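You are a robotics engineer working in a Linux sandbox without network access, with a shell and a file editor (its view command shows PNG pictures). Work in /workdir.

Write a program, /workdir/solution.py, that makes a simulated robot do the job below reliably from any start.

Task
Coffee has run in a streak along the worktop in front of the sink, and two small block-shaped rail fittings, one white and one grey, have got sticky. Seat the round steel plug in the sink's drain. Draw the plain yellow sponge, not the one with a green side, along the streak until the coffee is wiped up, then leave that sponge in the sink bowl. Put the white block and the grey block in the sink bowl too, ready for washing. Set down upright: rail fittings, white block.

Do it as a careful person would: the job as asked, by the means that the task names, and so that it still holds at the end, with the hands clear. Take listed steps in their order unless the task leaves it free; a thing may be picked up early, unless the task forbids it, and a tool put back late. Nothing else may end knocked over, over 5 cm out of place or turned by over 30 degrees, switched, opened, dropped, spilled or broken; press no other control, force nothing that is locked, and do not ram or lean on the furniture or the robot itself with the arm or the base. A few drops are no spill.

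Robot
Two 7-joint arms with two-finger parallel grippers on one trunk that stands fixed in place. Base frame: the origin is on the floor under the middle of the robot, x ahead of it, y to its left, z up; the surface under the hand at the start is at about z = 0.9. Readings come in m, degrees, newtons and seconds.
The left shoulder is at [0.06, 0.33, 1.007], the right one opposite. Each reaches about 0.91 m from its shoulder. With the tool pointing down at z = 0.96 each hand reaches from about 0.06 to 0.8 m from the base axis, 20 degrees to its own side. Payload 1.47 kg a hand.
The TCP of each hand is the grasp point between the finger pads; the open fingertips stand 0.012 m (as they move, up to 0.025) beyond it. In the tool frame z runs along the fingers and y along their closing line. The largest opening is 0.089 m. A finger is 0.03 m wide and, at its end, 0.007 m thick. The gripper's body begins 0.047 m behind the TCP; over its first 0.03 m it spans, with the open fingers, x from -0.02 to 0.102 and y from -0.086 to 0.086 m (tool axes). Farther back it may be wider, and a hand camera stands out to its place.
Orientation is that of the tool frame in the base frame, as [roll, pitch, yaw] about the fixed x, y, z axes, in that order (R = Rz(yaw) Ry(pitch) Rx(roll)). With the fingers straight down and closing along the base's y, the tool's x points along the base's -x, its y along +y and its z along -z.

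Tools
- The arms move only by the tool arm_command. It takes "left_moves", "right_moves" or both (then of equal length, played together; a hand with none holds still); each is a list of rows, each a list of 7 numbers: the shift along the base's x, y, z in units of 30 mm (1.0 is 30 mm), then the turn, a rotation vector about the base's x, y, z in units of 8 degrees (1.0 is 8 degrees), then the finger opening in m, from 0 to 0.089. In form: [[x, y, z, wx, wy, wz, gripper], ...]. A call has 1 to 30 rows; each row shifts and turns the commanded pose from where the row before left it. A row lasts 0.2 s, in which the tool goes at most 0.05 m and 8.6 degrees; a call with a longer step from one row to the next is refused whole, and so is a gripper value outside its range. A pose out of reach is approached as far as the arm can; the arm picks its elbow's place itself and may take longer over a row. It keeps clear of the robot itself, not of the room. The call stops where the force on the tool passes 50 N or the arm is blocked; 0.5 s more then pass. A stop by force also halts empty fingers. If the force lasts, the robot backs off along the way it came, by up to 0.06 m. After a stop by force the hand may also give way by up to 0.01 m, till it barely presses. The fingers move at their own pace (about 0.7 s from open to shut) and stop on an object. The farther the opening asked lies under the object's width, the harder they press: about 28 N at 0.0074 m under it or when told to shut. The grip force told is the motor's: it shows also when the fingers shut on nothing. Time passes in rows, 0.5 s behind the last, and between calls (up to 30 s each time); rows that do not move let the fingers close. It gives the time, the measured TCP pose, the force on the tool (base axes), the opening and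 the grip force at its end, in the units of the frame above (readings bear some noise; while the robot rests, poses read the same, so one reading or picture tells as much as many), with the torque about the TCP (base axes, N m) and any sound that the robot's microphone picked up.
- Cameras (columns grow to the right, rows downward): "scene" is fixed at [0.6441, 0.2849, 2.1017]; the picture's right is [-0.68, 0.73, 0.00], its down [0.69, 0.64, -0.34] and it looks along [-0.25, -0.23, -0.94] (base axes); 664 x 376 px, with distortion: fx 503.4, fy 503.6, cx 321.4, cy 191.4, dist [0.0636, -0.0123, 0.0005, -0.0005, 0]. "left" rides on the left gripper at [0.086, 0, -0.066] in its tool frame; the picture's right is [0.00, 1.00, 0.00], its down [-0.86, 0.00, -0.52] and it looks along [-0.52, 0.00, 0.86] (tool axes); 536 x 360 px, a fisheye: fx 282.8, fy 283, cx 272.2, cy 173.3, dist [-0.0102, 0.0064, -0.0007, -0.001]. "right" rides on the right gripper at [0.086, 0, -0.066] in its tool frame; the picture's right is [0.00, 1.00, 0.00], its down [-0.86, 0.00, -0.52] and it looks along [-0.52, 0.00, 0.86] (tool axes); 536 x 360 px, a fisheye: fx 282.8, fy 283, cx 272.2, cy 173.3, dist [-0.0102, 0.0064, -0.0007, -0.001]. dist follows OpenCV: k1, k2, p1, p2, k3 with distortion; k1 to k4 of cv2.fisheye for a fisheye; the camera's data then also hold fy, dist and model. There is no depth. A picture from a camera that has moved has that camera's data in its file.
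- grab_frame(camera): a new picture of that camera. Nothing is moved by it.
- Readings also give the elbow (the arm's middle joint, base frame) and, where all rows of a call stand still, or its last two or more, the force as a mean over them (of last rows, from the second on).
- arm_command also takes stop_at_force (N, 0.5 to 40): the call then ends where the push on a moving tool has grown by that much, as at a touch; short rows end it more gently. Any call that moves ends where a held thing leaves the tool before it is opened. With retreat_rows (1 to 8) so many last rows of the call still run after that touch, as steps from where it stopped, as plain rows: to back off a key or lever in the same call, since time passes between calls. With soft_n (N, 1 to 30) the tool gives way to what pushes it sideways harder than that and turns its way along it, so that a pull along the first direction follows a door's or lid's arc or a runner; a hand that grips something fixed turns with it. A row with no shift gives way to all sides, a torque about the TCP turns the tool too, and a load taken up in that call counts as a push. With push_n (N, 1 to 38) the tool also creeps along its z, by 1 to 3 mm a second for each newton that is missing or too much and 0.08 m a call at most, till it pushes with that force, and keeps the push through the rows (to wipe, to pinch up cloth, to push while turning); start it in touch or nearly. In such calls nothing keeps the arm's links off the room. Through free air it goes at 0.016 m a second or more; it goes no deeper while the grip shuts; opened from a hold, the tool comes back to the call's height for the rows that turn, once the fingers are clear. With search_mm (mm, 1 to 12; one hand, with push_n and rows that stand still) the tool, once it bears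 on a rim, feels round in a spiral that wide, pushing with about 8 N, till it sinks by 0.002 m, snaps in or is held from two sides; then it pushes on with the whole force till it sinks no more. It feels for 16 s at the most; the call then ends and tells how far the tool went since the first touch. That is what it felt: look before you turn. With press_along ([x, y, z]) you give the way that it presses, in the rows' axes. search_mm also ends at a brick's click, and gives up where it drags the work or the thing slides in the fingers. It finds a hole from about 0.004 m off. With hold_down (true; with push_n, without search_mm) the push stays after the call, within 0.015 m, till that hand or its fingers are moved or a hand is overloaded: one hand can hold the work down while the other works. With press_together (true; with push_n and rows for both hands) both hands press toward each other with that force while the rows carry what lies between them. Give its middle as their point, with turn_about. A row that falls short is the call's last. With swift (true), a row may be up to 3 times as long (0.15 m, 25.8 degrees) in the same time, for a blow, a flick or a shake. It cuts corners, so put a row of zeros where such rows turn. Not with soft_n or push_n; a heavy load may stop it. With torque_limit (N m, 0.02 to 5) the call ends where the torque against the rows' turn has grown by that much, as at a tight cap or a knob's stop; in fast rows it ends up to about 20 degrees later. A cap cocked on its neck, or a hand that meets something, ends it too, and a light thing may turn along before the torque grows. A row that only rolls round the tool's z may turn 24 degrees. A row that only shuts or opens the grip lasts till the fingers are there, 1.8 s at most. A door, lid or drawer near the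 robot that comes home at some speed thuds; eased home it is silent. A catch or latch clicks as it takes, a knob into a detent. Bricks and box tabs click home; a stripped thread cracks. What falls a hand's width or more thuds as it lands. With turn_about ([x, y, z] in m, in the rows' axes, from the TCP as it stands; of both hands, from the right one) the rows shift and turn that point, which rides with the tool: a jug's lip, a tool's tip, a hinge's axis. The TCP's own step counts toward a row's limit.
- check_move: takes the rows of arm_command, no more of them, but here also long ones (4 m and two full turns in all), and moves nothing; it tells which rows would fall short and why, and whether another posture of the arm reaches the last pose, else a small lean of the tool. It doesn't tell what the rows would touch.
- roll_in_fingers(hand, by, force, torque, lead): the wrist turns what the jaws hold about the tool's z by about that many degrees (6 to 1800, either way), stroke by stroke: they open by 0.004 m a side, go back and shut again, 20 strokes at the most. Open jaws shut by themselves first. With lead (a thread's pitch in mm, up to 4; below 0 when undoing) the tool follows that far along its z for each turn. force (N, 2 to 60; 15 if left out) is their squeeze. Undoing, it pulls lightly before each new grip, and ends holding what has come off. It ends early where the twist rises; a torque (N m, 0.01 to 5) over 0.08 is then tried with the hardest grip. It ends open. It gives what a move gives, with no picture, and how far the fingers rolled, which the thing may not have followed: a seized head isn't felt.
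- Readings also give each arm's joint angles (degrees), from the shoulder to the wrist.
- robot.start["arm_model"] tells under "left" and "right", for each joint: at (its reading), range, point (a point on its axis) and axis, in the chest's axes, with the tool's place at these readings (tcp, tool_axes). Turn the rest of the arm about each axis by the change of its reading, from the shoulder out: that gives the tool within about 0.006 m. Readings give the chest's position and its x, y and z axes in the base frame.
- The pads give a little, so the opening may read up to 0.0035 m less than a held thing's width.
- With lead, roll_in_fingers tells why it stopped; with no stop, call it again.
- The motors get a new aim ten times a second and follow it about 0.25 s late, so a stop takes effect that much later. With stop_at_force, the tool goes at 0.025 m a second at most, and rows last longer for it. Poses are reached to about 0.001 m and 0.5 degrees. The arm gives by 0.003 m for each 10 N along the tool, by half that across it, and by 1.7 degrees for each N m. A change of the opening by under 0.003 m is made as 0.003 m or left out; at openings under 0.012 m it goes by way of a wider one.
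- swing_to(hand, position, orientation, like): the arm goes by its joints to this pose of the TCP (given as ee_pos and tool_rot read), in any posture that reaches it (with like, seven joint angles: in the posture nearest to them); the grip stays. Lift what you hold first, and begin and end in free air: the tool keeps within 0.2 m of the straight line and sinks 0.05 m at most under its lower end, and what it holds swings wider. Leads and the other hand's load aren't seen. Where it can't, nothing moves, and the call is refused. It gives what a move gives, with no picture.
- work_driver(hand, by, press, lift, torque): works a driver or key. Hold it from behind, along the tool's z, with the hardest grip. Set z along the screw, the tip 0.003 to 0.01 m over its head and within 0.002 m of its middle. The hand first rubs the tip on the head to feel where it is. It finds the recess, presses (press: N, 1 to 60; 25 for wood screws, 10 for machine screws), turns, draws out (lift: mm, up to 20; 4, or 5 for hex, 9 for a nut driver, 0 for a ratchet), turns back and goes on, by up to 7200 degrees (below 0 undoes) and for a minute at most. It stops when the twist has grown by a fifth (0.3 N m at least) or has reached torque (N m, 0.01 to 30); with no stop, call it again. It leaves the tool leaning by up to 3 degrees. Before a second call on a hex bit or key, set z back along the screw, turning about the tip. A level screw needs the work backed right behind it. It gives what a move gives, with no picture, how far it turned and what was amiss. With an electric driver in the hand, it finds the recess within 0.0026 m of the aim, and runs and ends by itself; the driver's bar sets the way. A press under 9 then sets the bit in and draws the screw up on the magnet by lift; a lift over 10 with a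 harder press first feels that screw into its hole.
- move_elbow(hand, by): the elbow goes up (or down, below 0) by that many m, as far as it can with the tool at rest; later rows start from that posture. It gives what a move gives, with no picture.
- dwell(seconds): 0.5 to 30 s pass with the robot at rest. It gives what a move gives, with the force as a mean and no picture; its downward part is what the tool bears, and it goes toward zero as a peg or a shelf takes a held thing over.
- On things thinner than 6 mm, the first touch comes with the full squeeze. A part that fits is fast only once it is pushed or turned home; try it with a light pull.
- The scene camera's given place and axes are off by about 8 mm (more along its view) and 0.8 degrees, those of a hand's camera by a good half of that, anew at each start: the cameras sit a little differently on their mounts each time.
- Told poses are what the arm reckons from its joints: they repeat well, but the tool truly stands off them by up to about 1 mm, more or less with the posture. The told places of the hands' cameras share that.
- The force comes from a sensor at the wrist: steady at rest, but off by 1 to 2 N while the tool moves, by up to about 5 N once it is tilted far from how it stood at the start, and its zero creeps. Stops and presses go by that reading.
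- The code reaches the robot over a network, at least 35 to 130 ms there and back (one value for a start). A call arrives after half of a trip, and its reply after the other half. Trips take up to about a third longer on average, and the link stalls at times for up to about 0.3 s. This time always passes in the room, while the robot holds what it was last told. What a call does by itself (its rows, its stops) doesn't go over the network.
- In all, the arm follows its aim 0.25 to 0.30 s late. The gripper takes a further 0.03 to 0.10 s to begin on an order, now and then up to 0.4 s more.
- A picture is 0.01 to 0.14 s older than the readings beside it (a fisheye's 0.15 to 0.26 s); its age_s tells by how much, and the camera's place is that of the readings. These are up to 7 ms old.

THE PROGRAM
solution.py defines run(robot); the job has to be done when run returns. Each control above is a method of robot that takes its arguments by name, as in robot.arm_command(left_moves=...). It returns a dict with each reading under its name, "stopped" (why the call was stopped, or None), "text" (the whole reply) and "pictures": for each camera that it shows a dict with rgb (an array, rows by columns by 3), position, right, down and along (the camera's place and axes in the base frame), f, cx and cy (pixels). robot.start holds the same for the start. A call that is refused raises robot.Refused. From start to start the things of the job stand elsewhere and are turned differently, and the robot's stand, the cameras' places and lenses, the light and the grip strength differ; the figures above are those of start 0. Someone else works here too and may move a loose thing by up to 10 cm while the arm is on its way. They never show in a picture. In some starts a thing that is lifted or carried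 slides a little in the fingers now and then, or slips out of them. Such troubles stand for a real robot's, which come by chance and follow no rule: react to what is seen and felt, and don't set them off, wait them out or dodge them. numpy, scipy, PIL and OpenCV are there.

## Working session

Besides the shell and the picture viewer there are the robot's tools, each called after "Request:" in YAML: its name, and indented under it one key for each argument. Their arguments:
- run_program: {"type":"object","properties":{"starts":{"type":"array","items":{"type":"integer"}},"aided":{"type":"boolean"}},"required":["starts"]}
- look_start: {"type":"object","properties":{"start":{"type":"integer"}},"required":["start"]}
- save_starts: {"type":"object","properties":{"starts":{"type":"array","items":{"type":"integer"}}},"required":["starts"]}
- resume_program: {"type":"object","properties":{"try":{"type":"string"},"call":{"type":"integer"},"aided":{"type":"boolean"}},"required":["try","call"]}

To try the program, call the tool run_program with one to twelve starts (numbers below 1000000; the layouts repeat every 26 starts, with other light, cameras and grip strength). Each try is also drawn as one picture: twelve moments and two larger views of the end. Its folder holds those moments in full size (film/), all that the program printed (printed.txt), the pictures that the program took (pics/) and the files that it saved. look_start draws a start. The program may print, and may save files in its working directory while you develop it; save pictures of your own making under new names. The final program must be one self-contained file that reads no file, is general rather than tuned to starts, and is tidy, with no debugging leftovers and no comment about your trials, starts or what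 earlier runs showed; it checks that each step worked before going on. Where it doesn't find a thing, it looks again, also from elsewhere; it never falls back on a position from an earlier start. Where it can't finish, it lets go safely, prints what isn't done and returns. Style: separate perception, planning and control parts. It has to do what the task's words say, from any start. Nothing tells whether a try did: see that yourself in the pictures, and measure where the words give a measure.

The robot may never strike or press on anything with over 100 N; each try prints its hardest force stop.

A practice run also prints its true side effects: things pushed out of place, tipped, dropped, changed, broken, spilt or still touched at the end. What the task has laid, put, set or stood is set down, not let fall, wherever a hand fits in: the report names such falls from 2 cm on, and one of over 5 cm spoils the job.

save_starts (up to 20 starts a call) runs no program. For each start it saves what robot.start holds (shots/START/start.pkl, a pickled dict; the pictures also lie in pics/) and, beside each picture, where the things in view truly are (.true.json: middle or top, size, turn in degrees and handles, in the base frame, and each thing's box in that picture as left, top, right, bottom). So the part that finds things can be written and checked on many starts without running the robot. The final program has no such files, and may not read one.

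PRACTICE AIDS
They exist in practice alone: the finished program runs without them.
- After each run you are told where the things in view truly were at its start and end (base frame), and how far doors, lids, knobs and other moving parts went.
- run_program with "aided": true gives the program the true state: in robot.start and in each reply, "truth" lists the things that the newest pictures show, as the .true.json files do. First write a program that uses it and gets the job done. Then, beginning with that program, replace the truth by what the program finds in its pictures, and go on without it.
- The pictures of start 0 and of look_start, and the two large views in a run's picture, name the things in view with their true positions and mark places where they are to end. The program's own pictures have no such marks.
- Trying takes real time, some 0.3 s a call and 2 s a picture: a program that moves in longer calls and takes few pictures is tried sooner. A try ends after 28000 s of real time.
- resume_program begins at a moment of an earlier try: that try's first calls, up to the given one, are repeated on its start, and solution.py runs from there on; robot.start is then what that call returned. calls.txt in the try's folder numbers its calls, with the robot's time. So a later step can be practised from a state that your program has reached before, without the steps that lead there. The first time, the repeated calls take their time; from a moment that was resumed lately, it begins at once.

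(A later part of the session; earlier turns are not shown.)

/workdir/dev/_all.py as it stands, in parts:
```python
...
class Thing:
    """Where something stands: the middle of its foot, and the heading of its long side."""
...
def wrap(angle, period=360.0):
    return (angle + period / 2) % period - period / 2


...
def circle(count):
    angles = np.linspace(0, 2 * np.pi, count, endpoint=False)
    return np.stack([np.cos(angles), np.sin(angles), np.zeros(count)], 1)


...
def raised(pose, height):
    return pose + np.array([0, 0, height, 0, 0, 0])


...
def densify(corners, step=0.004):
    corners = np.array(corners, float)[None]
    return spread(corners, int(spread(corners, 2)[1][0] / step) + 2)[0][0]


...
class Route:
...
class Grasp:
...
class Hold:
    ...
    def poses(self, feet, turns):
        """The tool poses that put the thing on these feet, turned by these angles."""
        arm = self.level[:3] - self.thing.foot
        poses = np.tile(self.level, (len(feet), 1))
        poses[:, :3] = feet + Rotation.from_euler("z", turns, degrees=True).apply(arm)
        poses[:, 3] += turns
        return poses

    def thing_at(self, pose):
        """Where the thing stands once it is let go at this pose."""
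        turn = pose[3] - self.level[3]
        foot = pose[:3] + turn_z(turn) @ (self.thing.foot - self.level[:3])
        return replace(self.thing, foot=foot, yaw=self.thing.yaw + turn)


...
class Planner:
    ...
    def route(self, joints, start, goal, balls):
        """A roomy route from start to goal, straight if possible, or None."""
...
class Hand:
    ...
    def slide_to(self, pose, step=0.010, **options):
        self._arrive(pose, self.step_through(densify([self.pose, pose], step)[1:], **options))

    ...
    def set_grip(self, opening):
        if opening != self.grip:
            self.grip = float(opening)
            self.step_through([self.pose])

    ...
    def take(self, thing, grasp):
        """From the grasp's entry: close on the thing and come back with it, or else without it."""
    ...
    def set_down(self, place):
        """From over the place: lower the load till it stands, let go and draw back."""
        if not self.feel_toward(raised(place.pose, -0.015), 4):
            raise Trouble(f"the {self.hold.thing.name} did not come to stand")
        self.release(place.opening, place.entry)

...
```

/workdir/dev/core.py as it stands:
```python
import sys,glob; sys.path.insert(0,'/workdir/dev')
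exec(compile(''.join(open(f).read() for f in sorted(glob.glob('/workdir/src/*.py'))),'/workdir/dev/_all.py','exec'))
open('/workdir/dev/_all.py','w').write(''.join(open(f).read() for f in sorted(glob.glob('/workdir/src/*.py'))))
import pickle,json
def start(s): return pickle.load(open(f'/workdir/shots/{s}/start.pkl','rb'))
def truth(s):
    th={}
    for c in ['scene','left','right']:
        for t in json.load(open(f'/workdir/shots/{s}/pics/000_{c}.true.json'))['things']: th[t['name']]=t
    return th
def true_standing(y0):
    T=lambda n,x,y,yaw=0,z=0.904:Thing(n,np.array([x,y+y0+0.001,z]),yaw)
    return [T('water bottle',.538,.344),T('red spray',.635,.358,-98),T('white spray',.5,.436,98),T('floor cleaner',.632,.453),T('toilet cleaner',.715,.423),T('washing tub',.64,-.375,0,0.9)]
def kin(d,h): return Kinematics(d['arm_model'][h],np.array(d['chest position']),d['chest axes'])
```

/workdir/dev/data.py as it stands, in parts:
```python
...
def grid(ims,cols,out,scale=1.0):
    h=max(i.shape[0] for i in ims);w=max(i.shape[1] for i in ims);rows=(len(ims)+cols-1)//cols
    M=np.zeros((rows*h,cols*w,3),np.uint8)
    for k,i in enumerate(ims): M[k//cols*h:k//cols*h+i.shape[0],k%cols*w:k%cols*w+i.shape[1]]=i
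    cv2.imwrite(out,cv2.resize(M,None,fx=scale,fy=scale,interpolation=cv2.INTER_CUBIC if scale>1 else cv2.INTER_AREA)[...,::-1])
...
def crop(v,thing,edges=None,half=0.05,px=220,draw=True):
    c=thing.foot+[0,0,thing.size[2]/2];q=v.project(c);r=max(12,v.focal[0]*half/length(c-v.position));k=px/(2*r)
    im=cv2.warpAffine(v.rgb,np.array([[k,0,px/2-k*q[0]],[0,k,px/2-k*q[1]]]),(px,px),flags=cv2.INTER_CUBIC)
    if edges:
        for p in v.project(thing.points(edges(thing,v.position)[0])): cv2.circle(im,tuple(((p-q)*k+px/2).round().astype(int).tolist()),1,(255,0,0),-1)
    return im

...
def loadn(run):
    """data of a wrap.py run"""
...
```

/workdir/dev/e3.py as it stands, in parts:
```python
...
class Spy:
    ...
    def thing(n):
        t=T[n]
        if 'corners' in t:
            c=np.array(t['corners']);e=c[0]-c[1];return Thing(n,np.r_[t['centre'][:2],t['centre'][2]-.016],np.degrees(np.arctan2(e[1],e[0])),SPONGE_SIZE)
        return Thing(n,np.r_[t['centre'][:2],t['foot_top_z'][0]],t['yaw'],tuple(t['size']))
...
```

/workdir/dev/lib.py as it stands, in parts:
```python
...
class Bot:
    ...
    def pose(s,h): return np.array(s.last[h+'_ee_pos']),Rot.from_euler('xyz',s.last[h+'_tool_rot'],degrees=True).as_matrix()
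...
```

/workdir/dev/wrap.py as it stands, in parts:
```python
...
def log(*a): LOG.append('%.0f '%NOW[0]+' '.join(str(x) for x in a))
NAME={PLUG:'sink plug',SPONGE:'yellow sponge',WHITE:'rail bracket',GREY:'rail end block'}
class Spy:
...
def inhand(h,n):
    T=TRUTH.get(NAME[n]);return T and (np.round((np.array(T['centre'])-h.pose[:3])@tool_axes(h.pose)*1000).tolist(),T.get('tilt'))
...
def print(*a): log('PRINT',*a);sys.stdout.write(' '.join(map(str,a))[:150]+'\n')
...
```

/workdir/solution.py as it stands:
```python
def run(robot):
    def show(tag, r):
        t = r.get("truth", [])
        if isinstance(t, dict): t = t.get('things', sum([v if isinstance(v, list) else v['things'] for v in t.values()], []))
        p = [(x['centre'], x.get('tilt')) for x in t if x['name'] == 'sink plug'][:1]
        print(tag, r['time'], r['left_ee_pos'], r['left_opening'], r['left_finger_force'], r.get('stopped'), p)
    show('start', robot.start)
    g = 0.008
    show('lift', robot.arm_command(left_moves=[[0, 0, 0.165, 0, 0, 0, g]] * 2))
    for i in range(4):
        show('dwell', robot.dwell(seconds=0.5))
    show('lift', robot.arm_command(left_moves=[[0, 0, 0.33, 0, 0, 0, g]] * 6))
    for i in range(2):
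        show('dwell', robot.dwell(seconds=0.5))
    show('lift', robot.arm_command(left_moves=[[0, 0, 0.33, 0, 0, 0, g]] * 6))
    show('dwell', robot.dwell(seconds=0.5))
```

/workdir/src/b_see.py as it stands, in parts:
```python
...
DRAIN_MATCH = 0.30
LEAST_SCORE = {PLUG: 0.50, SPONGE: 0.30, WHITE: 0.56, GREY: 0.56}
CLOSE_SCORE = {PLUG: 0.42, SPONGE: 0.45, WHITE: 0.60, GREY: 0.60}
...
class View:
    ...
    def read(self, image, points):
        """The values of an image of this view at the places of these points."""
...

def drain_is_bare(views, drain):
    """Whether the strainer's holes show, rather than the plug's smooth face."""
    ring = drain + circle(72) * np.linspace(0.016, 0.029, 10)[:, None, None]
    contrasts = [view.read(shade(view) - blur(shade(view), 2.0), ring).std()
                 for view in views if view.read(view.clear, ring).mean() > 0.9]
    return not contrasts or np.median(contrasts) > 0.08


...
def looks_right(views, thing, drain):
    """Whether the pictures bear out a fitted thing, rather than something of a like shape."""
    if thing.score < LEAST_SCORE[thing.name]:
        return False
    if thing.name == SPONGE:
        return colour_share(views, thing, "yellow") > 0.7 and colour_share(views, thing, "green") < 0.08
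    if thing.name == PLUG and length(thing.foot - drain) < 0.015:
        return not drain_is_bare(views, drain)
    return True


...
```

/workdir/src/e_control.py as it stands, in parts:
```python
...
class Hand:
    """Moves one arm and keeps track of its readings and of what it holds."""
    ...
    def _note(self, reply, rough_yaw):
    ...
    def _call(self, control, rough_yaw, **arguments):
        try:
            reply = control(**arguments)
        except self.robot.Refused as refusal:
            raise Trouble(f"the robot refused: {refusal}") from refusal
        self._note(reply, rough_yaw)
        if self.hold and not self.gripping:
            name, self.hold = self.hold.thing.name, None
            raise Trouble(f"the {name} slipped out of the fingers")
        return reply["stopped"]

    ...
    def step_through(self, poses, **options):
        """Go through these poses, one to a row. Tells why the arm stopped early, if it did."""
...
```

View /workdir/dev/o.png

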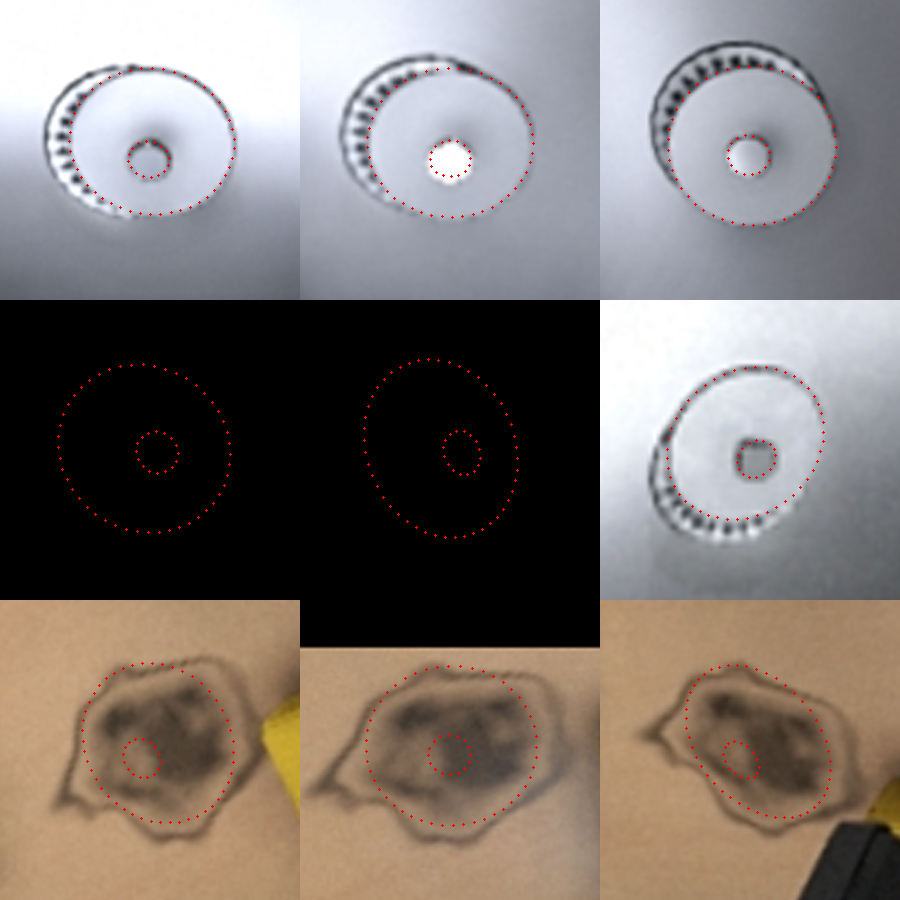

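```bash
cd /workdir; python3 - <<'E'
p='src/b_see.py';s=open(p).read()
s=s.replace('''def drain_is_bare(views, drain):
    """Whether the strainer's holes show, rather than the plug's smooth face."""
    ring = drain + circle(72)''','''def shows_holes(views, place):
    """Whether the strainer's holes show round this place, rather than the plug's smooth face."""
    ring = place + circle(72)''')
s=s.replace("return not drain_is_bare(views, drain)","return not shows_holes(views, thing.foot)")
s=s.replace("LEAST_SCORE = {PLUG: 0.50,","LEAST_SCORE = {PLUG: 0.56,")
open(p,'w').write(s)
p='src/e_control.py';s=open(p).read()
s=s.replace('''        self._note(reply, rough_yaw)
        if self.hold and not self.gripping:
''','''        self._note(reply, rough_yaw)
        if self.hold and not self.gripping:         # a thing that only slid is soon felt again
            self._note(self.robot.dwell(seconds=1.5), rough_yaw)
        if self.hold and not self.gripping:
''')
open(p,'w').write(s)
E
cat > dev/drop.py <<'E'

_follow=Hand.follow;DROPPED=set();RNG=[]
def follow(h,route):
    if not RNG: RNG.append(np.random.default_rng(int(h.robot.start['pictures']['scene']['rgb'].sum())))
    n=h.hold and h.hold.thing.name
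    if n and n not in DROPPED and (n!=SPONGE or RNG[0].random()<0.3):
        DROPPED.add(n);k=max(2,int(RNG[0].uniform(0,0.85)*len(route.poses)))
        _follow(h,Route(route.poses[:k],route.clearance[:k],route.joints))
        f=h.hold.thing_at(h.pose).foot;log('DROP',n,np.round(f,3).tolist(),np.round(h.pose[3:]-h.hold.level[3:]).tolist())
        key=h.name+'_moves'
        h.robot.arm_command(**{key:[[0,0,0,0,0,0,h.hold.grasp.width+0.016]]*3});h.robot.dwell(seconds=1.0)
        T=TRUTH.get(NAME[n]);h.robot.grab_frame(camera='scene');T=TRUTH.get(NAME[n]);log('  LANDED',T['centre'],T.get('tilt'),T.get('foot_top_z'))
        h.step_through([h.pose]*4)
        h.step_through([h.pose]*4)
    _follow(h,route)
Hand.follow=follow
E
sed -i "/if 'press_along' in k/d" dev/wrap.py
cat src/*.py dev/wrap.py dev/drop.py > solution.py
```

```text
(no output)
```

Request:
run_program:
  starts: [133,134]
  aided: true

```text
start 133: the program ran to its end; ended at 559 s after 358 calls; force stops 0; side effects: end block tipped; end block was dropped, not set down; rail end block was let fall 6 cm into its place; picture: runs/014_start133/film.png
truly, at the start (base frame, m): sink plug middle [0.336, 0.166, 0.912], turned -92.0 degrees; sink drain top [0.485, -0.051, 0.754], turned -90.0 degrees; yellow sponge middle [0.44, -0.34, 0.916]; sink bowl top [0.485, -0.051, 0.754], turned -90.0 degrees; rail bracket middle [0.427, 0.181, 0.926], turned -152.0 degrees; rail end block middle [0.623, 0.158, 0.927], turned 127.0 degrees; lid middle [0.538, 0.294, 1.153], turned -76.0 degrees; white edging strip middle [0.288, 0.267, 0.906], turned -75.0 degrees; ironing water bottle middle [0.538, 0.294, 1.031], turned -76.0 degrees; white edging strip middle [0.335,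 0.308, 0.906], turned -66.0 degrees; limescale spray trigger middle [0.495, 0.422, 1.129], turned to -0.0 degrees (shut 0.0, open 24.0); limescale spray middle [0.5, 0.386, 1.036], turned -82.0 degrees; white edging strip middle [0.366, 0.371, 0.906], turned -66.0 degrees; degreaser spray trigger middle [0.631, 0.277, 1.099], turned to -0.0 degrees (shut 0.0, open 24.0); nail brush middle [0.26, -0.34, 0.917], turned -75.0 degrees; degreaser spray middle [0.635, 0.308, 1.018], turned 82.0 degrees
truly, at the end (base frame, m): sink plug middle [0.484, -0.049, 0.762], turned -108.0 degrees; sink drain top [0.485, -0.051, 0.754], turned -90.0 degrees; yellow sponge middle [0.401, -0.133, 0.77]; sink bowl top [0.485, -0.051, 0.754], turned -90.0 degrees; rail bracket middle [0.404, 0.009, 0.776], turned -141.0 degrees; rail end block middle [0.563, -0.111, 0.778], turned -134.0 degrees; lid middle [0.538, 0.294, 1.153], turned -76.0 degrees; sponge middle [0.3, -0.55, 0.916]; nail brush middle [0.26, -0.34, 0.917], turned -75.0 degrees; limescale spray middle [0.5, 0.386, 1.036], turned -82.0 degrees; white edging strip middle [0.366, 0.371, 0.906], turned -66.0 degrees; white edging strip middle [0.335, 0.308, 0.906], turned -66.0 degrees; ironing water bottle middle [0.538, 0.294, 1.031], turned -76.0 degrees; white edging strip middle [0.288, 0.267, 0.906], turned -75.0 degrees; crank washer crank middle [0.64, -0.451, 1.057], turned to 0.0 degrees (shut 0.0, open 360.0); tap aerator middle [0.31, -0.7, 0.908], turned -90.0 degrees
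truly, parts that move: limescale spray trigger turns from 0 (shut) to 24 (open) degrees: -0 at the start, -0 to -0 on the way, -0 at the end; degreaser spray trigger turns from 0 (shut) to 24 (open) degrees: -0 at the start, -0 to -0 on the way, -0 at the end; sink tap lever turns from 0 (shut) to 60 (open) degrees: -0 at the start, -0 to -0 on the way, -0 at the end; crank washer crank turns from 0 (shut) to 360 (open) degrees: 0 at the start, 0 to 0 on the way, 0 at the end; ultrasonic bath time button slides from 0 (shut) to 3 (open) mm: -0 at the start, -0 to -0 on the way, -0 at the end; white sink drawer slides from 0 (shut) to 330 (open) mm: 0 at the start, 0 to 0 on the way, 0 at the end; ultrasonic bath lid turns from 0 (shut) to 105 (open) degrees: -0 at the start, -0 to -0 on the way, -0 at the end
Setback in seating the plug in the drain: the plug slipped out of the fingers
Setback in wiping up the coffee: the yellow sponge slipped out of the fingers
Setback in standing the white block in the bowl: the white block slipped out of the fingers
Setback in standing the white block in the bowl: there is no room for the hand round the white block
Setback in standing the grey block in the bowl: the grey block slipped out of the fingers

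start 134: the program ran to its end; ended at 555 s after 383 calls; force stops 0; side effects: end block tipped; end block was dropped, not set down; rail end block was let fall 7 cm into its place; picture: runs/014_start134/film.png
truly, at the start (base frame, m): sink plug middle [0.291, 0.162, 0.912], turned -92.0 degrees; sink drain top [0.485, -0.051, 0.754], turned -90.0 degrees; yellow sponge middle [0.44, -0.34, 0.916]; sink bowl top [0.485, -0.051, 0.754], turned -90.0 degrees; rail bracket middle [0.486, 0.189, 0.926], turned 113.0 degrees; rail end block middle [0.57, 0.166, 0.927], turned -128.0 degrees; lid middle [0.538, 0.294, 1.153], turned -76.0 degrees; ironing water bottle middle [0.538, 0.294, 1.031], turned -76.0 degrees; white edging strip middle [0.288, 0.267, 0.906], turned -75.0 degrees; white edging strip middle [0.335, 0.308, 0.906], turned -66.0 degrees; degreaser spray trigger middle [0.631, 0.277, 1.099], turned to -0.0 degrees (shut 0.0, open 24.0); limescale spray middle [0.5, 0.386, 1.036], turned -82.0 degrees; limescale spray trigger middle [0.495, 0.422, 1.129], turned to -0.0 degrees (shut 0.0, open 24.0); white edging strip middle [0.366, 0.371, 0.906], turned -66.0 degrees; sink tap lever middle [0.668, 0.101, 0.992], turned to -0.0 degrees (shut 0.0, open 60.0); nail brush middle [0.26, -0.34, 0.917], turned -75.0 degrees
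truly, at the end (base frame, m): sink plug middle [0.485, -0.052, 0.762], turned -93.0 degrees; sink drain top [0.485, -0.051, 0.754], turned -90.0 degrees; yellow sponge middle [0.403, -0.113, 0.77]; sink bowl top [0.485, -0.051, 0.754], turned -90.0 degrees; rail bracket middle [0.583, -0.051, 0.776], turned 73.0 degrees; rail end block middle [0.424, 0.032, 0.774], turned -164.0 degrees; lid middle [0.538, 0.294, 1.153], turned -76.0 degrees; sponge middle [0.3, -0.55, 0.916]; nail brush middle [0.26, -0.342, 0.917], turned -75.0 degrees; limescale spray middle [0.5, 0.386, 1.036], turned -82.0 degrees; white edging strip middle [0.366, 0.371, 0.906], turned -66.0 degrees; white edging strip middle [0.335, 0.308, 0.906], turned -66.0 degrees; ironing water bottle middle [0.538, 0.294, 1.031], turned -76.0 degrees; white edging strip middle [0.288, 0.267, 0.906], turned -75.0 degrees; crank washer crank middle [0.64, -0.451, 1.057], turned to 0.0 degrees (shut 0.0, open 360.0); tap aerator middle [0.31, -0.7, 0.908], turned -90.0 degrees
truly, parts that move: degreaser spray trigger turns from 0 (shut) to 24 (open) degrees: -0 at the start, -0 to -0 on the way, -0 at the end; limescale spray trigger turns from 0 (shut) to 24 (open) degrees: -0 at the start, -0 to -0 on the way, -0 at the end; sink tap lever turns from 0 (shut) to 60 (open) degrees: -0 at the start, -0 to -0 on the way, -0 at the end; crank washer crank turns from 0 (shut) to 360 (open) degrees: 0 at the start, 0 to 0 on the way, 0 at the end; ultrasonic bath time button slides from 0 (shut) to 3 (open) mm: -0 at the start, -0 to -0 on the way, -0 at the end; white sink drawer slides from 0 (shut) to 330 (open) mm: 0 at the start, 0 to 0 on the way, 0 at the end; ultrasonic bath lid turns from 0 (shut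) to 105 (open) degrees: -0 at the start, -0 to -0 on the way, -0 at the end
Setback in seating the plug in the drain: the plug slipped out of the fingers
Setback in wiping up the coffee: the yellow sponge slipped out of the fingers
Setback in standing the white block in the bowl: the white block slipped out of the fingers
Setback in standing the grey block in the bowl: the grey block slipped out of the fingers
```

```bash
cd /workdir; for s in 133 134; do grep -A3 "DROP" runs/014_start$s/log.txt | grep -v "^--" | cut -c1-170; tail -7 runs/014_start$s/log.txt | cut -c1-170; done; grep -B2 -A3 "None$" runs/014_start133/log.txt | cut -c1-150 | head -20
```

```text
85 DROP plug [0.413, 0.054, 0.956] [-0.0, 1.0, -0.0]
86   SOUND heard: thud
88   LANDED [0.41, 0.054, 0.762] 0 [0.754, 0.771]
92 PRINT Setback in seating the plug in the drain: the plug slipped out of the fingers
175 DROP yellow sponge [0.416, -0.328, 0.974] [-8.0, 0.0, 0.0]
178   LANDED [0.419, -0.331, 0.916] None None
182 PRINT Setback in wiping up the coffee: the yellow sponge slipped out of the fingers
193 found 3 ['yello'] yello [0.418, -0.33, 0.9] y162 s0.55 err[-1, 1]
328 DROP white block [0.445, 0.081, 0.965] [-8.0, 7.0, -2.0]
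330   SOUND heard: thud
332   LANDED [0.375, -0.048, 0.776] 0 [0.754, 0.798]
336 PRINT Setback in standing the white block in the bowl: the white block slipped out of the fingers
394 DROP grey block [0.538, -0.079, 0.842] [-5.0, 5.0, 4.0]
397   LANDED [0.497, -0.121, 0.778] 90 [0.754, 0.802]
401 PRINT Setback in standing the grey block in the bowl: the grey block slipped out of the fingers
423 found 5 ['grey ', 'white'] 
514 found 3 ['white'] white [0.375, -0.049, 0.754] y25 s0.71 err[0, -1]
514 pick white block ([0.38, -0.054, 0.789, 125.769, 25.0, 4.0], 'c2.6 op0.086 clr0.013')
523   entry True white [0.373, -0.047, 0.754] y22 s0.81 err[-2, 1]
531   took op 0.0612 short 0.0008 call 341
536   release at [0.41, 0.004, 0.791, 140.6, 25.1, 0.2] op 0.0612 call 343 F 27.7 dz 0.0016
554 found 4 ['grey ', 'plug', 'white', 'yello'] grey  [0.565, -0.111, 0.754] y139 s0.78 err[2, 0] TILT90 | plug [0.484, -0.05, 0.754] y0 s0.77 err[0, -1] | white [0.403, 
559 end
83 DROP plug [0.347, 0.091, 0.974] [1.0, -2.0, -3.0]
84   SOUND heard: thud
86   LANDED [0.482, -0.128, 0.762] 0 [0.754, 0.771]
90 PRINT Setback in seating the plug in the drain: the plug slipped out of the fingers
176 DROP yellow sponge [0.287, -0.258, 0.977] [-58.0, 0.0, -0.0]
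178   LANDED [0.284, -0.262, 0.92] None None
182 PRINT Setback in wiping up the coffee: the yellow sponge slipped out of the fingers
194 found 3 ['yello'] 
373 DROP white block [0.525, -0.005, 0.888] [14.0, 15.0, -0.0]
374   SOUND heard: thud
376   LANDED [0.625, 0.009, 0.776] 0 [0.754, 0.798]
380 PRINT Setback in standing the white block in the bowl: the white block slipped out of the fingers
481 DROP grey block [0.424, 0.002, 0.842] [-72.0, 2.0, 2.0]
484   LANDED [0.474, 0.056, 0.774] 90 [0.754, 0.794]
488 PRINT Setback in standing the grey block in the bowl: the grey block slipped out of the fingers
506 found 5 ['grey '] 
516 found 3 ['grey '] grey  [0.473, 0.054, 0.754] y166 s0.67 err[-1, -2] TILT90
516 pick grey block ([0.472, 0.051, 0.794, 76.091, 20.0, 0.0], 'c0.8 op0.070 clr0.030')
521   entry True grey  [0.472, 0.052, 0.754] y167 s0.75 err[-2, -4] TILT90
528   took op 0.048 short 0.0009 call 366
533   release at [0.425, 0.025, 0.794, 105.7, 20.1, 0.1] op 0.048 call 368 F 24.3 dz 0.0001
550 found 4 ['grey ', 'plug', 'white', 'yello'] grey  [0.424, 0.027, 0.754] y16 s0.67 err[0, -5] TILT90 | plug [0.485, -0.051, 0.754] y0 s0.84 err[0, 1] | white [0.585, -
555 end
174   took op 0.0412 short 0.0017 call 125
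175 DROP yellow sponge [0.416, -0.328, 0.974] [-8.0, 0.0, 0.0]
178   LANDED [0.419, -0.331, 0.916] None None
182 PRINT Setback in wiping up the coffee: the yellow sponge slipped out of the fingers
193 found 3 ['yello'] yello [0.418, -0.33, 0.9] y162 s0.55 err[-1, 1]
193 pick yellow sponge ([0.418, -0.33, 0.933, -17.567, 0.0, 0.0], 'c0.9 op0.080 clr0.030')
--
352 found 5 ['grey ', 'white'] grey  [0.622, 0.158, 0.904] y126 s0.83 err[-1, 0]
363 found 3 ['white'] white [0.375, -0.049, 0.754] y24 s0.70 err[0, -1]
363 pick white block None
363 PRINT Setback in standing the white block in the bowl: there is no room for the hand round the white block
363 pick grey block ([0.61, 0.167, 0.945, 136.828, -25.0, -6.0], 'c3.9 op0.073 clr0.011')
383   entry True grey  [0.622, 0.158, 0.904] y127 s0.90 err[-1, 0]
```

```bash
cd /workdir; for r in runs/012_*; do echo -n "${r: -3}: "; grep PRESS $r/log.txt | sed 's/.*PRESS \[[^,]*, [^,]*, \([0-9.]*\)\].*/\1/' | awk '{printf "%.1f ",($1-0.786)*1000}'; echo; done; for r in runs/01[01]_*; do echo -n "${r: -3}: "; grep -o "dz [-0-9.]*" $r/log.txt | awk '{printf "%.1f ",$2*1000}'; echo; done
```

```text
130: -0.2 0.0 0.7 -0.8 -0.7 0.0 -0.1 -0.8 8.0 
131: -0.4 0.4 -0.3 -0.3 -0.4 -0.5 -0.2 2.0 4.3 1.4 
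133: 0.5 -0.6 -1.0 -0.4 0.3 -0.4 0.3 -0.9 0.1 0.2 
134: -0.4 4.7 0.6 2.9 -1.2 3.1 -0.9 -0.7 
135: 0.7 0.1 -0.7 0.2 0.1 0.3 0.0 -0.3 -0.6 0.1 
138: 0.4 
139: 0.9 2.2 -0.4 -0.1 
140: 0.8 0.0 0.8 0.3 0.6 0.1 0.1 0.2 0.6 0.1 
143: 2.6 0.3 0.0 0.0 -0.7 0.1 -0.3 0.1 3.3 
144: 0.2 0.7 1.4 0.1 -0.3 -0.3 -1.2 -0.2 0.3 
151: 2.8 -0.4 0.4 0.2 2.2 0.9 2.5 1.1 0.3 0.2 
155: 1.0 -0.8 -0.2 -0.4 -0.1 0.2 0.1 -0.1 -0.6 -0.6 
t52: 0.8 1.4 0.4 -0.1 -0.9 
t99: 0.2 1.8 0.5 4.8 
106: 0.4 1.9 0.5 -1.5 
107: 0.1 1.0 0.5 
109: 1.0 1.6 0.9 1.1 
110: -0.1 0.9 -0.2 1.5 
111: -0.3 1.7 5.6 5.4 
115: 0.1 0.6 0.3 0.2 
116: -0.2 1.3 0.2 0.6 
119: 0.3 2.1 0.1 0.3 
124: 0.4 1.2 0.5 2.4 
126: 0.4 1.1 0.4 0.3 
127: -0.7 0.8 0.4 0.8 
129: 0.2 1.5 0.6 -2.1 
```

```bash
cd /workdir/dev; cat > t15.py <<'E'
from data import *
ims=[]
for run in ('014_start133','014_start134'):
    D,c=loadn(run)
    for d in [d for d in D if d['tag'].endswith('pick_up')][-1 if run[-1]=='4' else -2:][:1]+D[-4:-1]:
        T=d['truth']['rail end block'];t=Thing(GREY,np.r_[T['centre'][:2],.754],0,SIZES[GREY]);ims.append(crop(d['view'],t,None,0.045,300))
    print(T)
    for d in [d for d in D if d['tag'].endswith('pick_up')][-1 if run[-1]=='3' else -3:][:1]+D[-4:-1]:
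        T=d['truth']['rail bracket'];t=Thing(GREY,np.r_[T['centre'][:2],.754],0,SIZES[GREY]);ims.append(crop(d['view'],t,None,0.045,300))
grid(ims,4,'o.png')
E
OMP_NUM_THREADS=1 python3 t15.py
```

```text
{'name': 'rail end block', 'centre': [0.563, -0.111, 0.778], 'size': [0.048, 0.04, 0.046], 'yaw': -134.0, 'tilt': 90, 'foot_top_z': [0.754, 0.802]}
{'name': 'rail end block', 'centre': [0.424, 0.032, 0.774], 'size': [0.048, 0.04, 0.046], 'yaw': -164.0, 'tilt': 90, 'foot_top_z': [0.754, 0.794]}
```

View /workdir/dev/o.png

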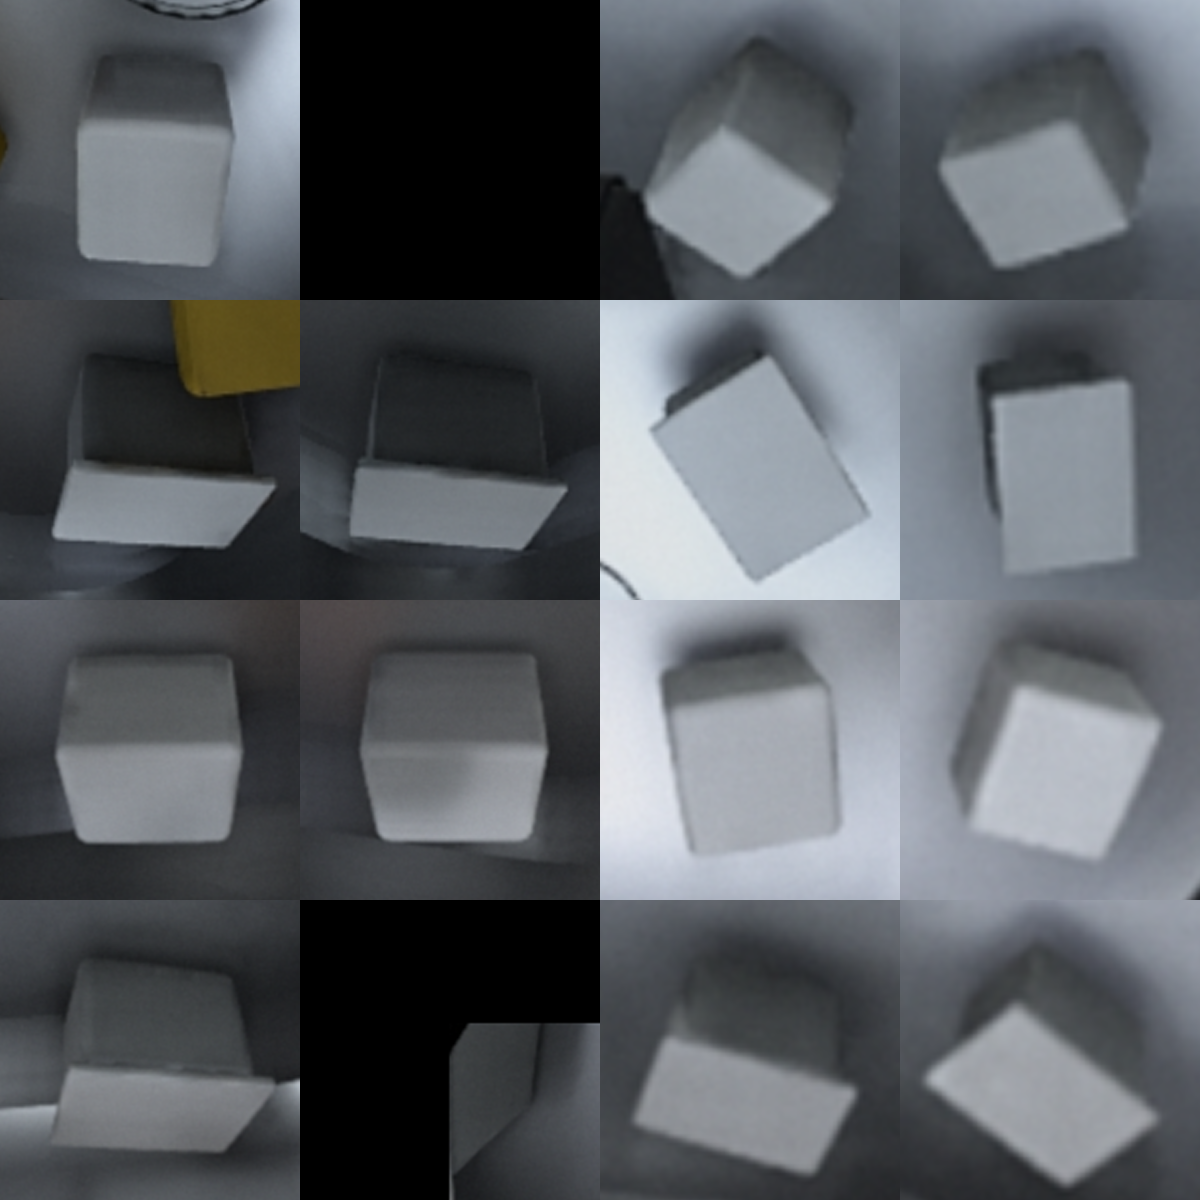

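```bash
cd /workdir; cat > dev/slip.py <<'E'

def run(robot):
    spy=Spy(robot);h=Hand(spy,'left');out=[]
    def white():
        T=TRUTH['rail bracket'];return Thing(WHITE,np.r_[T['centre'][:2],.904],T['yaw'],SIZES[WHITE]),T
    try:
      for i in range(36):
        t,T=white()
        if T['tilt']>20 or T['centre'][2]<.9: out.append('TIPPED');break
        yaw=wrap(t.yaw-45,180)+45;p=np.r_[t.foot+[0,0,.04],yaw,0,0];e=raised(p,.065)
        if i==0: h.slide_to(raised(p,.2),step=.015);home=p.copy()
        h.slide_to(e,step=.02);h.set_grip(.075)
        g=Grasp(p,e,.075,.04,0,(raised(p,.01),e))
        try:
            t0=NOW[0];h.take(t,g);t1=NOW[0]
            for k in range(2): h.step_through(densify([h.pose,e+[-.04,-.02,0,0,0,0],raised(home,.065)],.008)[1:])
            h.slide_to(raised(home,.03));z=inhand(h,WHITE)
            h.set_down(Grasp(home,raised(home,.065),.075,.04));out.append('%.0f/%s'%(z[0][2]-18,z[1]))
        except Trouble as x:
            out.append('[%s t=%.0f]'%(str(x)[-22:],NOW[0]-t0));h.hold=None;h.slide_to(raised(h.pose,1.02-h.pose[2]));spy.grab_frame(camera='left')
    except Exception: out.append(traceback.format_exc()[-300:])
    sys.stdout.write(' '.join(out)+'\n')
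E
cat src/*.py dev/wrap.py dev/slip.py > solution.py
```

```text
(no output)
```

Request:
run_program:
  starts: [130,143,151]
  aided: true

```text
start 130: the program ran to its end; ended at 809 s after 399 calls; force stops 0; side effects: none; picture: runs/015_start130/film.png
truly, at the start (base frame, m): sink plug middle [0.324, 0.158, 0.912], turned -88.0 degrees; sink drain top [0.485, -0.051, 0.754], turned -90.0 degrees; yellow sponge middle [0.44, -0.34, 0.916]; sink bowl top [0.485, -0.051, 0.754], turned -90.0 degrees; rail bracket middle [0.431, 0.175, 0.926], turned -166.0 degrees; rail end block middle [0.599, 0.169, 0.927], turned 54.0 degrees; lid middle [0.538, 0.294, 1.153], turned -76.0 degrees; ironing water bottle middle [0.538, 0.294, 1.031], turned -76.0 degrees; white edging strip middle [0.288, 0.267, 0.906], turned -75.0 degrees; degreaser spray trigger middle [0.631, 0.277, 1.099], turned to -0.0 degrees (shut 0.0, open 24.0); limescale spray trigger middle [0.495, 0.422, 1.129], turned to -0.0 degrees (shut 0.0, open 24.0); white edging strip middle [0.335, 0.308, 0.906], turned -66.0 degrees; limescale spray middle [0.5, 0.386, 1.036], turned -82.0 degrees; sink tap lever middle [0.668, 0.101, 0.992], turned to -0.0 degrees (shut 0.0, open 60.0); white edging strip middle [0.366, 0.371, 0.906], turned -66.0 degrees; nail brush middle [0.26, -0.34, 0.917], turned -75.0 degrees
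truly, at the end (base frame, m): sink plug middle [0.324, 0.158, 0.912], turned -88.0 degrees; sink drain top [0.485, -0.051, 0.754], turned -90.0 degrees; yellow sponge middle [0.44, -0.34, 0.916]; sink bowl top [0.485, -0.051, 0.754], turned -90.0 degrees; rail bracket middle [0.431, 0.175, 0.926], turned -166.0 degrees; rail end block middle [0.599, 0.169, 0.927], turned 54.0 degrees; ironing water bottle middle [0.538, 0.294, 1.031], turned -76.0 degrees; white edging strip middle [0.335, 0.308, 0.906], turned -66.0 degrees; white edging strip middle [0.288, 0.267, 0.906], turned -75.0 degrees; lid middle [0.538, 0.294, 1.153], turned -76.0 degrees; limescale spray middle [0.5, 0.386, 1.036], turned -82.0 degrees; white edging strip middle [0.366, 0.371, 0.906], turned -66.0 degrees; degreaser spray trigger middle [0.631, 0.277, 1.099], turned to -0.0 degrees (shut 0.0, open 24.0); degreaser spray middle [0.635, 0.308, 1.018], turned 82.0 degrees; sink tap lever middle [0.668, 0.101, 0.992], turned to -0.0 degrees (shut 0.0, open 60.0); limescale spray trigger middle [0.495, 0.422, 1.129], turned to -0.0 degrees (shut 0.0, open 24.0)
truly, parts that move: degreaser spray trigger turns from 0 (shut) to 24 (open) degrees: -0 at the start, -0 to -0 on the way, -0 at the end; limescale spray trigger turns from 0 (shut) to 24 (open) degrees: -0 at the start, -0 to -0 on the way, -0 at the end; sink tap lever turns from 0 (shut) to 60 (open) degrees: -0 at the start, -0 to -0 on the way, -0 at the end
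3/0 4/0 5/1 2/0 1/0 1/0 2/1 0/1 1/0 1/1 8/1 0/1 0/0 2/0 0/0 2/2 0/0 5/0 1/0 0/1 4/0 1/1 1/1 1/0 0/0 0/0 5/0 0/0 5/1 0/1 1/1 1/0 -1/1 4/1 0/0 5/1

start 143: the program ran to its end; ended at 803 s after 399 calls; force stops 0; side effects: none; picture: runs/015_start143/film.png
truly, at the start (base frame, m): sink plug middle [0.306, 0.159, 0.912], turned -13.0 degrees; sink drain top [0.485, -0.051, 0.754], turned -90.0 degrees; yellow sponge middle [0.44, -0.34, 0.916]; sink bowl top [0.485, -0.051, 0.754], turned -90.0 degrees; rail bracket middle [0.46, 0.205, 0.926], turned -90.0 degrees; rail end block middle [0.586, 0.201, 0.927], turned -69.0 degrees; lid middle [0.538, 0.294, 1.153], turned -76.0 degrees; nail brush middle [0.26, -0.34, 0.917], turned -75.0 degrees; limescale spray trigger middle [0.495, 0.422, 1.129], turned to -0.0 degrees (shut 0.0, open 24.0); ironing water bottle middle [0.538, 0.294, 1.031], turned -76.0 degrees; degreaser spray trigger middle [0.631, 0.277, 1.099], turned to -0.0 degrees (shut 0.0, open 24.0); white edging strip middle [0.288, 0.267, 0.906], turned -75.0 degrees; limescale spray middle [0.5, 0.386, 1.036], turned -82.0 degrees; white edging strip middle [0.335, 0.308, 0.906], turned -66.0 degrees; white edging strip middle [0.365, 0.371, 0.906], turned -67.0 degrees; sink tap lever middle [0.668, 0.101, 0.992], turned to -0.0 degrees (shut 0.0, open 60.0)
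truly, at the end (base frame, m): sink plug middle [0.306, 0.159, 0.912], turned -13.0 degrees; sink drain top [0.485, -0.051, 0.754], turned -90.0 degrees; yellow sponge middle [0.44, -0.34, 0.916]; sink bowl top [0.485, -0.051, 0.754], turned -90.0 degrees; rail bracket middle [0.46, 0.204, 0.926], turned -90.0 degrees; rail end block middle [0.586, 0.201, 0.927], turned -69.0 degrees; ironing water bottle middle [0.538, 0.294, 1.031], turned -76.0 degrees; limescale spray middle [0.5, 0.386, 1.036], turned -82.0 degrees; lid middle [0.538, 0.294, 1.153], turned -76.0 degrees; white edging strip middle [0.335, 0.308, 0.906], turned -66.0 degrees; degreaser spray middle [0.635, 0.308, 1.018], turned 82.0 degrees; degreaser spray trigger middle [0.631, 0.277, 1.099], turned to -0.0 degrees (shut 0.0, open 24.0); white edging strip middle [0.288, 0.267, 0.906], turned -75.0 degrees; white edging strip middle [0.363, 0.371, 0.906], turned -67.0 degrees; sink tap lever middle [0.668, 0.101, 0.992], turned to -0.0 degrees (shut 0.0, open 60.0); limescale spray trigger middle [0.495, 0.422, 1.129], turned to -0.0 degrees (shut 0.0, open 24.0)
truly, parts that move: limescale spray trigger turns from 0 (shut) to 24 (open) degrees: -0 at the start, -0 to -0 on the way, -0 at the end; degreaser spray trigger turns from 0 (shut) to 24 (open) degrees: -0 at the start, -0 to -0 on the way, -0 at the end; sink tap lever turns from 0 (shut) to 60 (open) degrees: -0 at the start, -0 to -0 on the way, -0 at the end
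9/1 0/0 0/0 0/0 0/0 0/0 0/1 0/0 1/0 0/1 8/2 0/0 1/0 1/0 1/0 3/0 1/0 0/1 2/1 0/0 3/1 1/0 1/1 1/0 0/0 1/0 1/0 1/0 0/1 1/0 1/0 5/0 1/0 1/0 1/0 10/1

start 151: the program ran to its end; ended at 774 s after 399 calls; force stops 0; side effects: none; picture: runs/015_start151/film.png
truly, at the start (base frame, m): sink plug middle [0.56, 0.13, 0.912], turned 152.0 degrees; sink drain top [0.485, -0.101, 0.754], turned -90.0 degrees; yellow sponge middle [0.44, -0.39, 0.916]; sink bowl top [0.485, -0.101, 0.754], turned -90.0 degrees; rail bracket middle [0.445, 0.225, 0.926], turned -116.0 degrees; rail end block middle [0.66, 0.165, 0.927], turned 113.0 degrees; lid middle [0.538, 0.244, 1.153], turned -76.0 degrees; ironing water bottle middle [0.538, 0.244, 1.031], turned -76.0 degrees; limescale spray trigger middle [0.495, 0.372, 1.129], turned to -0.0 degrees (shut 0.0, open 24.0); degreaser spray trigger middle [0.631, 0.227, 1.099], turned to -0.0 degrees (shut 0.0, open 24.0); limescale spray middle [0.5, 0.336, 1.036], turned -82.0 degrees; white edging strip middle [0.288, 0.217, 0.906], turned -75.0 degrees; nail brush middle [0.26, -0.39, 0.917], turned -75.0 degrees; white edging strip middle [0.335, 0.258, 0.906], turned -66.0 degrees; sink tap lever middle [0.668, 0.051, 0.992], turned to -0.0 degrees (shut 0.0, open 60.0); degreaser spray middle [0.635, 0.258, 1.018], turned 82.0 degrees
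truly, at the end (base frame, m): sink plug middle [0.56, 0.13, 0.912], turned 152.0 degrees; sink drain top [0.485, -0.101, 0.754], turned -90.0 degrees; yellow sponge middle [0.44, -0.39, 0.916]; sink bowl top [0.485, -0.101, 0.754], turned -90.0 degrees; rail bracket middle [0.444, 0.224, 0.926], turned -116.0 degrees; rail end block middle [0.66, 0.165, 0.927], turned 113.0 degrees; ironing water bottle middle [0.538, 0.244, 1.031], turned -76.0 degrees; limescale spray middle [0.5, 0.336, 1.036], turned -82.0 degrees; white edging strip middle [0.335, 0.258, 0.906], turned -66.0 degrees; white edging strip middle [0.364, 0.321, 0.906], turned -67.0 degrees; lid middle [0.538, 0.244, 1.153], turned -76.0 degrees; white edging strip middle [0.288, 0.217, 0.906], turned -75.0 degrees; degreaser spray middle [0.635, 0.258, 1.018], turned 82.0 degrees; limescale spray trigger middle [0.495, 0.372, 1.129], turned to -0.0 degrees (shut 0.0, open 24.0); degreaser spray trigger middle [0.631, 0.227, 1.099], turned to -0.0 degrees (shut 0.0, open 24.0); floor cleaner bottle middle [0.632, 0.353, 1.037], turned -85.0 degrees
truly, parts that move: limescale spray trigger turns from 0 (shut) to 24 (open) degrees: -0 at the start, -0 to -0 on the way, -0 at the end; degreaser spray trigger turns from 0 (shut) to 24 (open) degrees: -0 at the start, -0 to -0 on the way, -0 at the end; sink tap lever turns from 0 (shut) to 60 (open) degrees: -0 at the start, -0 to -0 on the way, -0 at the end
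1/0 3/0 0/1 5/1 3/2 5/1 2/0 6/0 0/0 6/0 7/0 1/0 1/0 1/1 1/0 1/0 0/0 1/0 1/1 0/0 0/0 1/0 0/0 5/0 1/0 1/0 0/1 1/0 0/1 1/0 0/0 0/0 1/0 1/1 7/0 0/1
```

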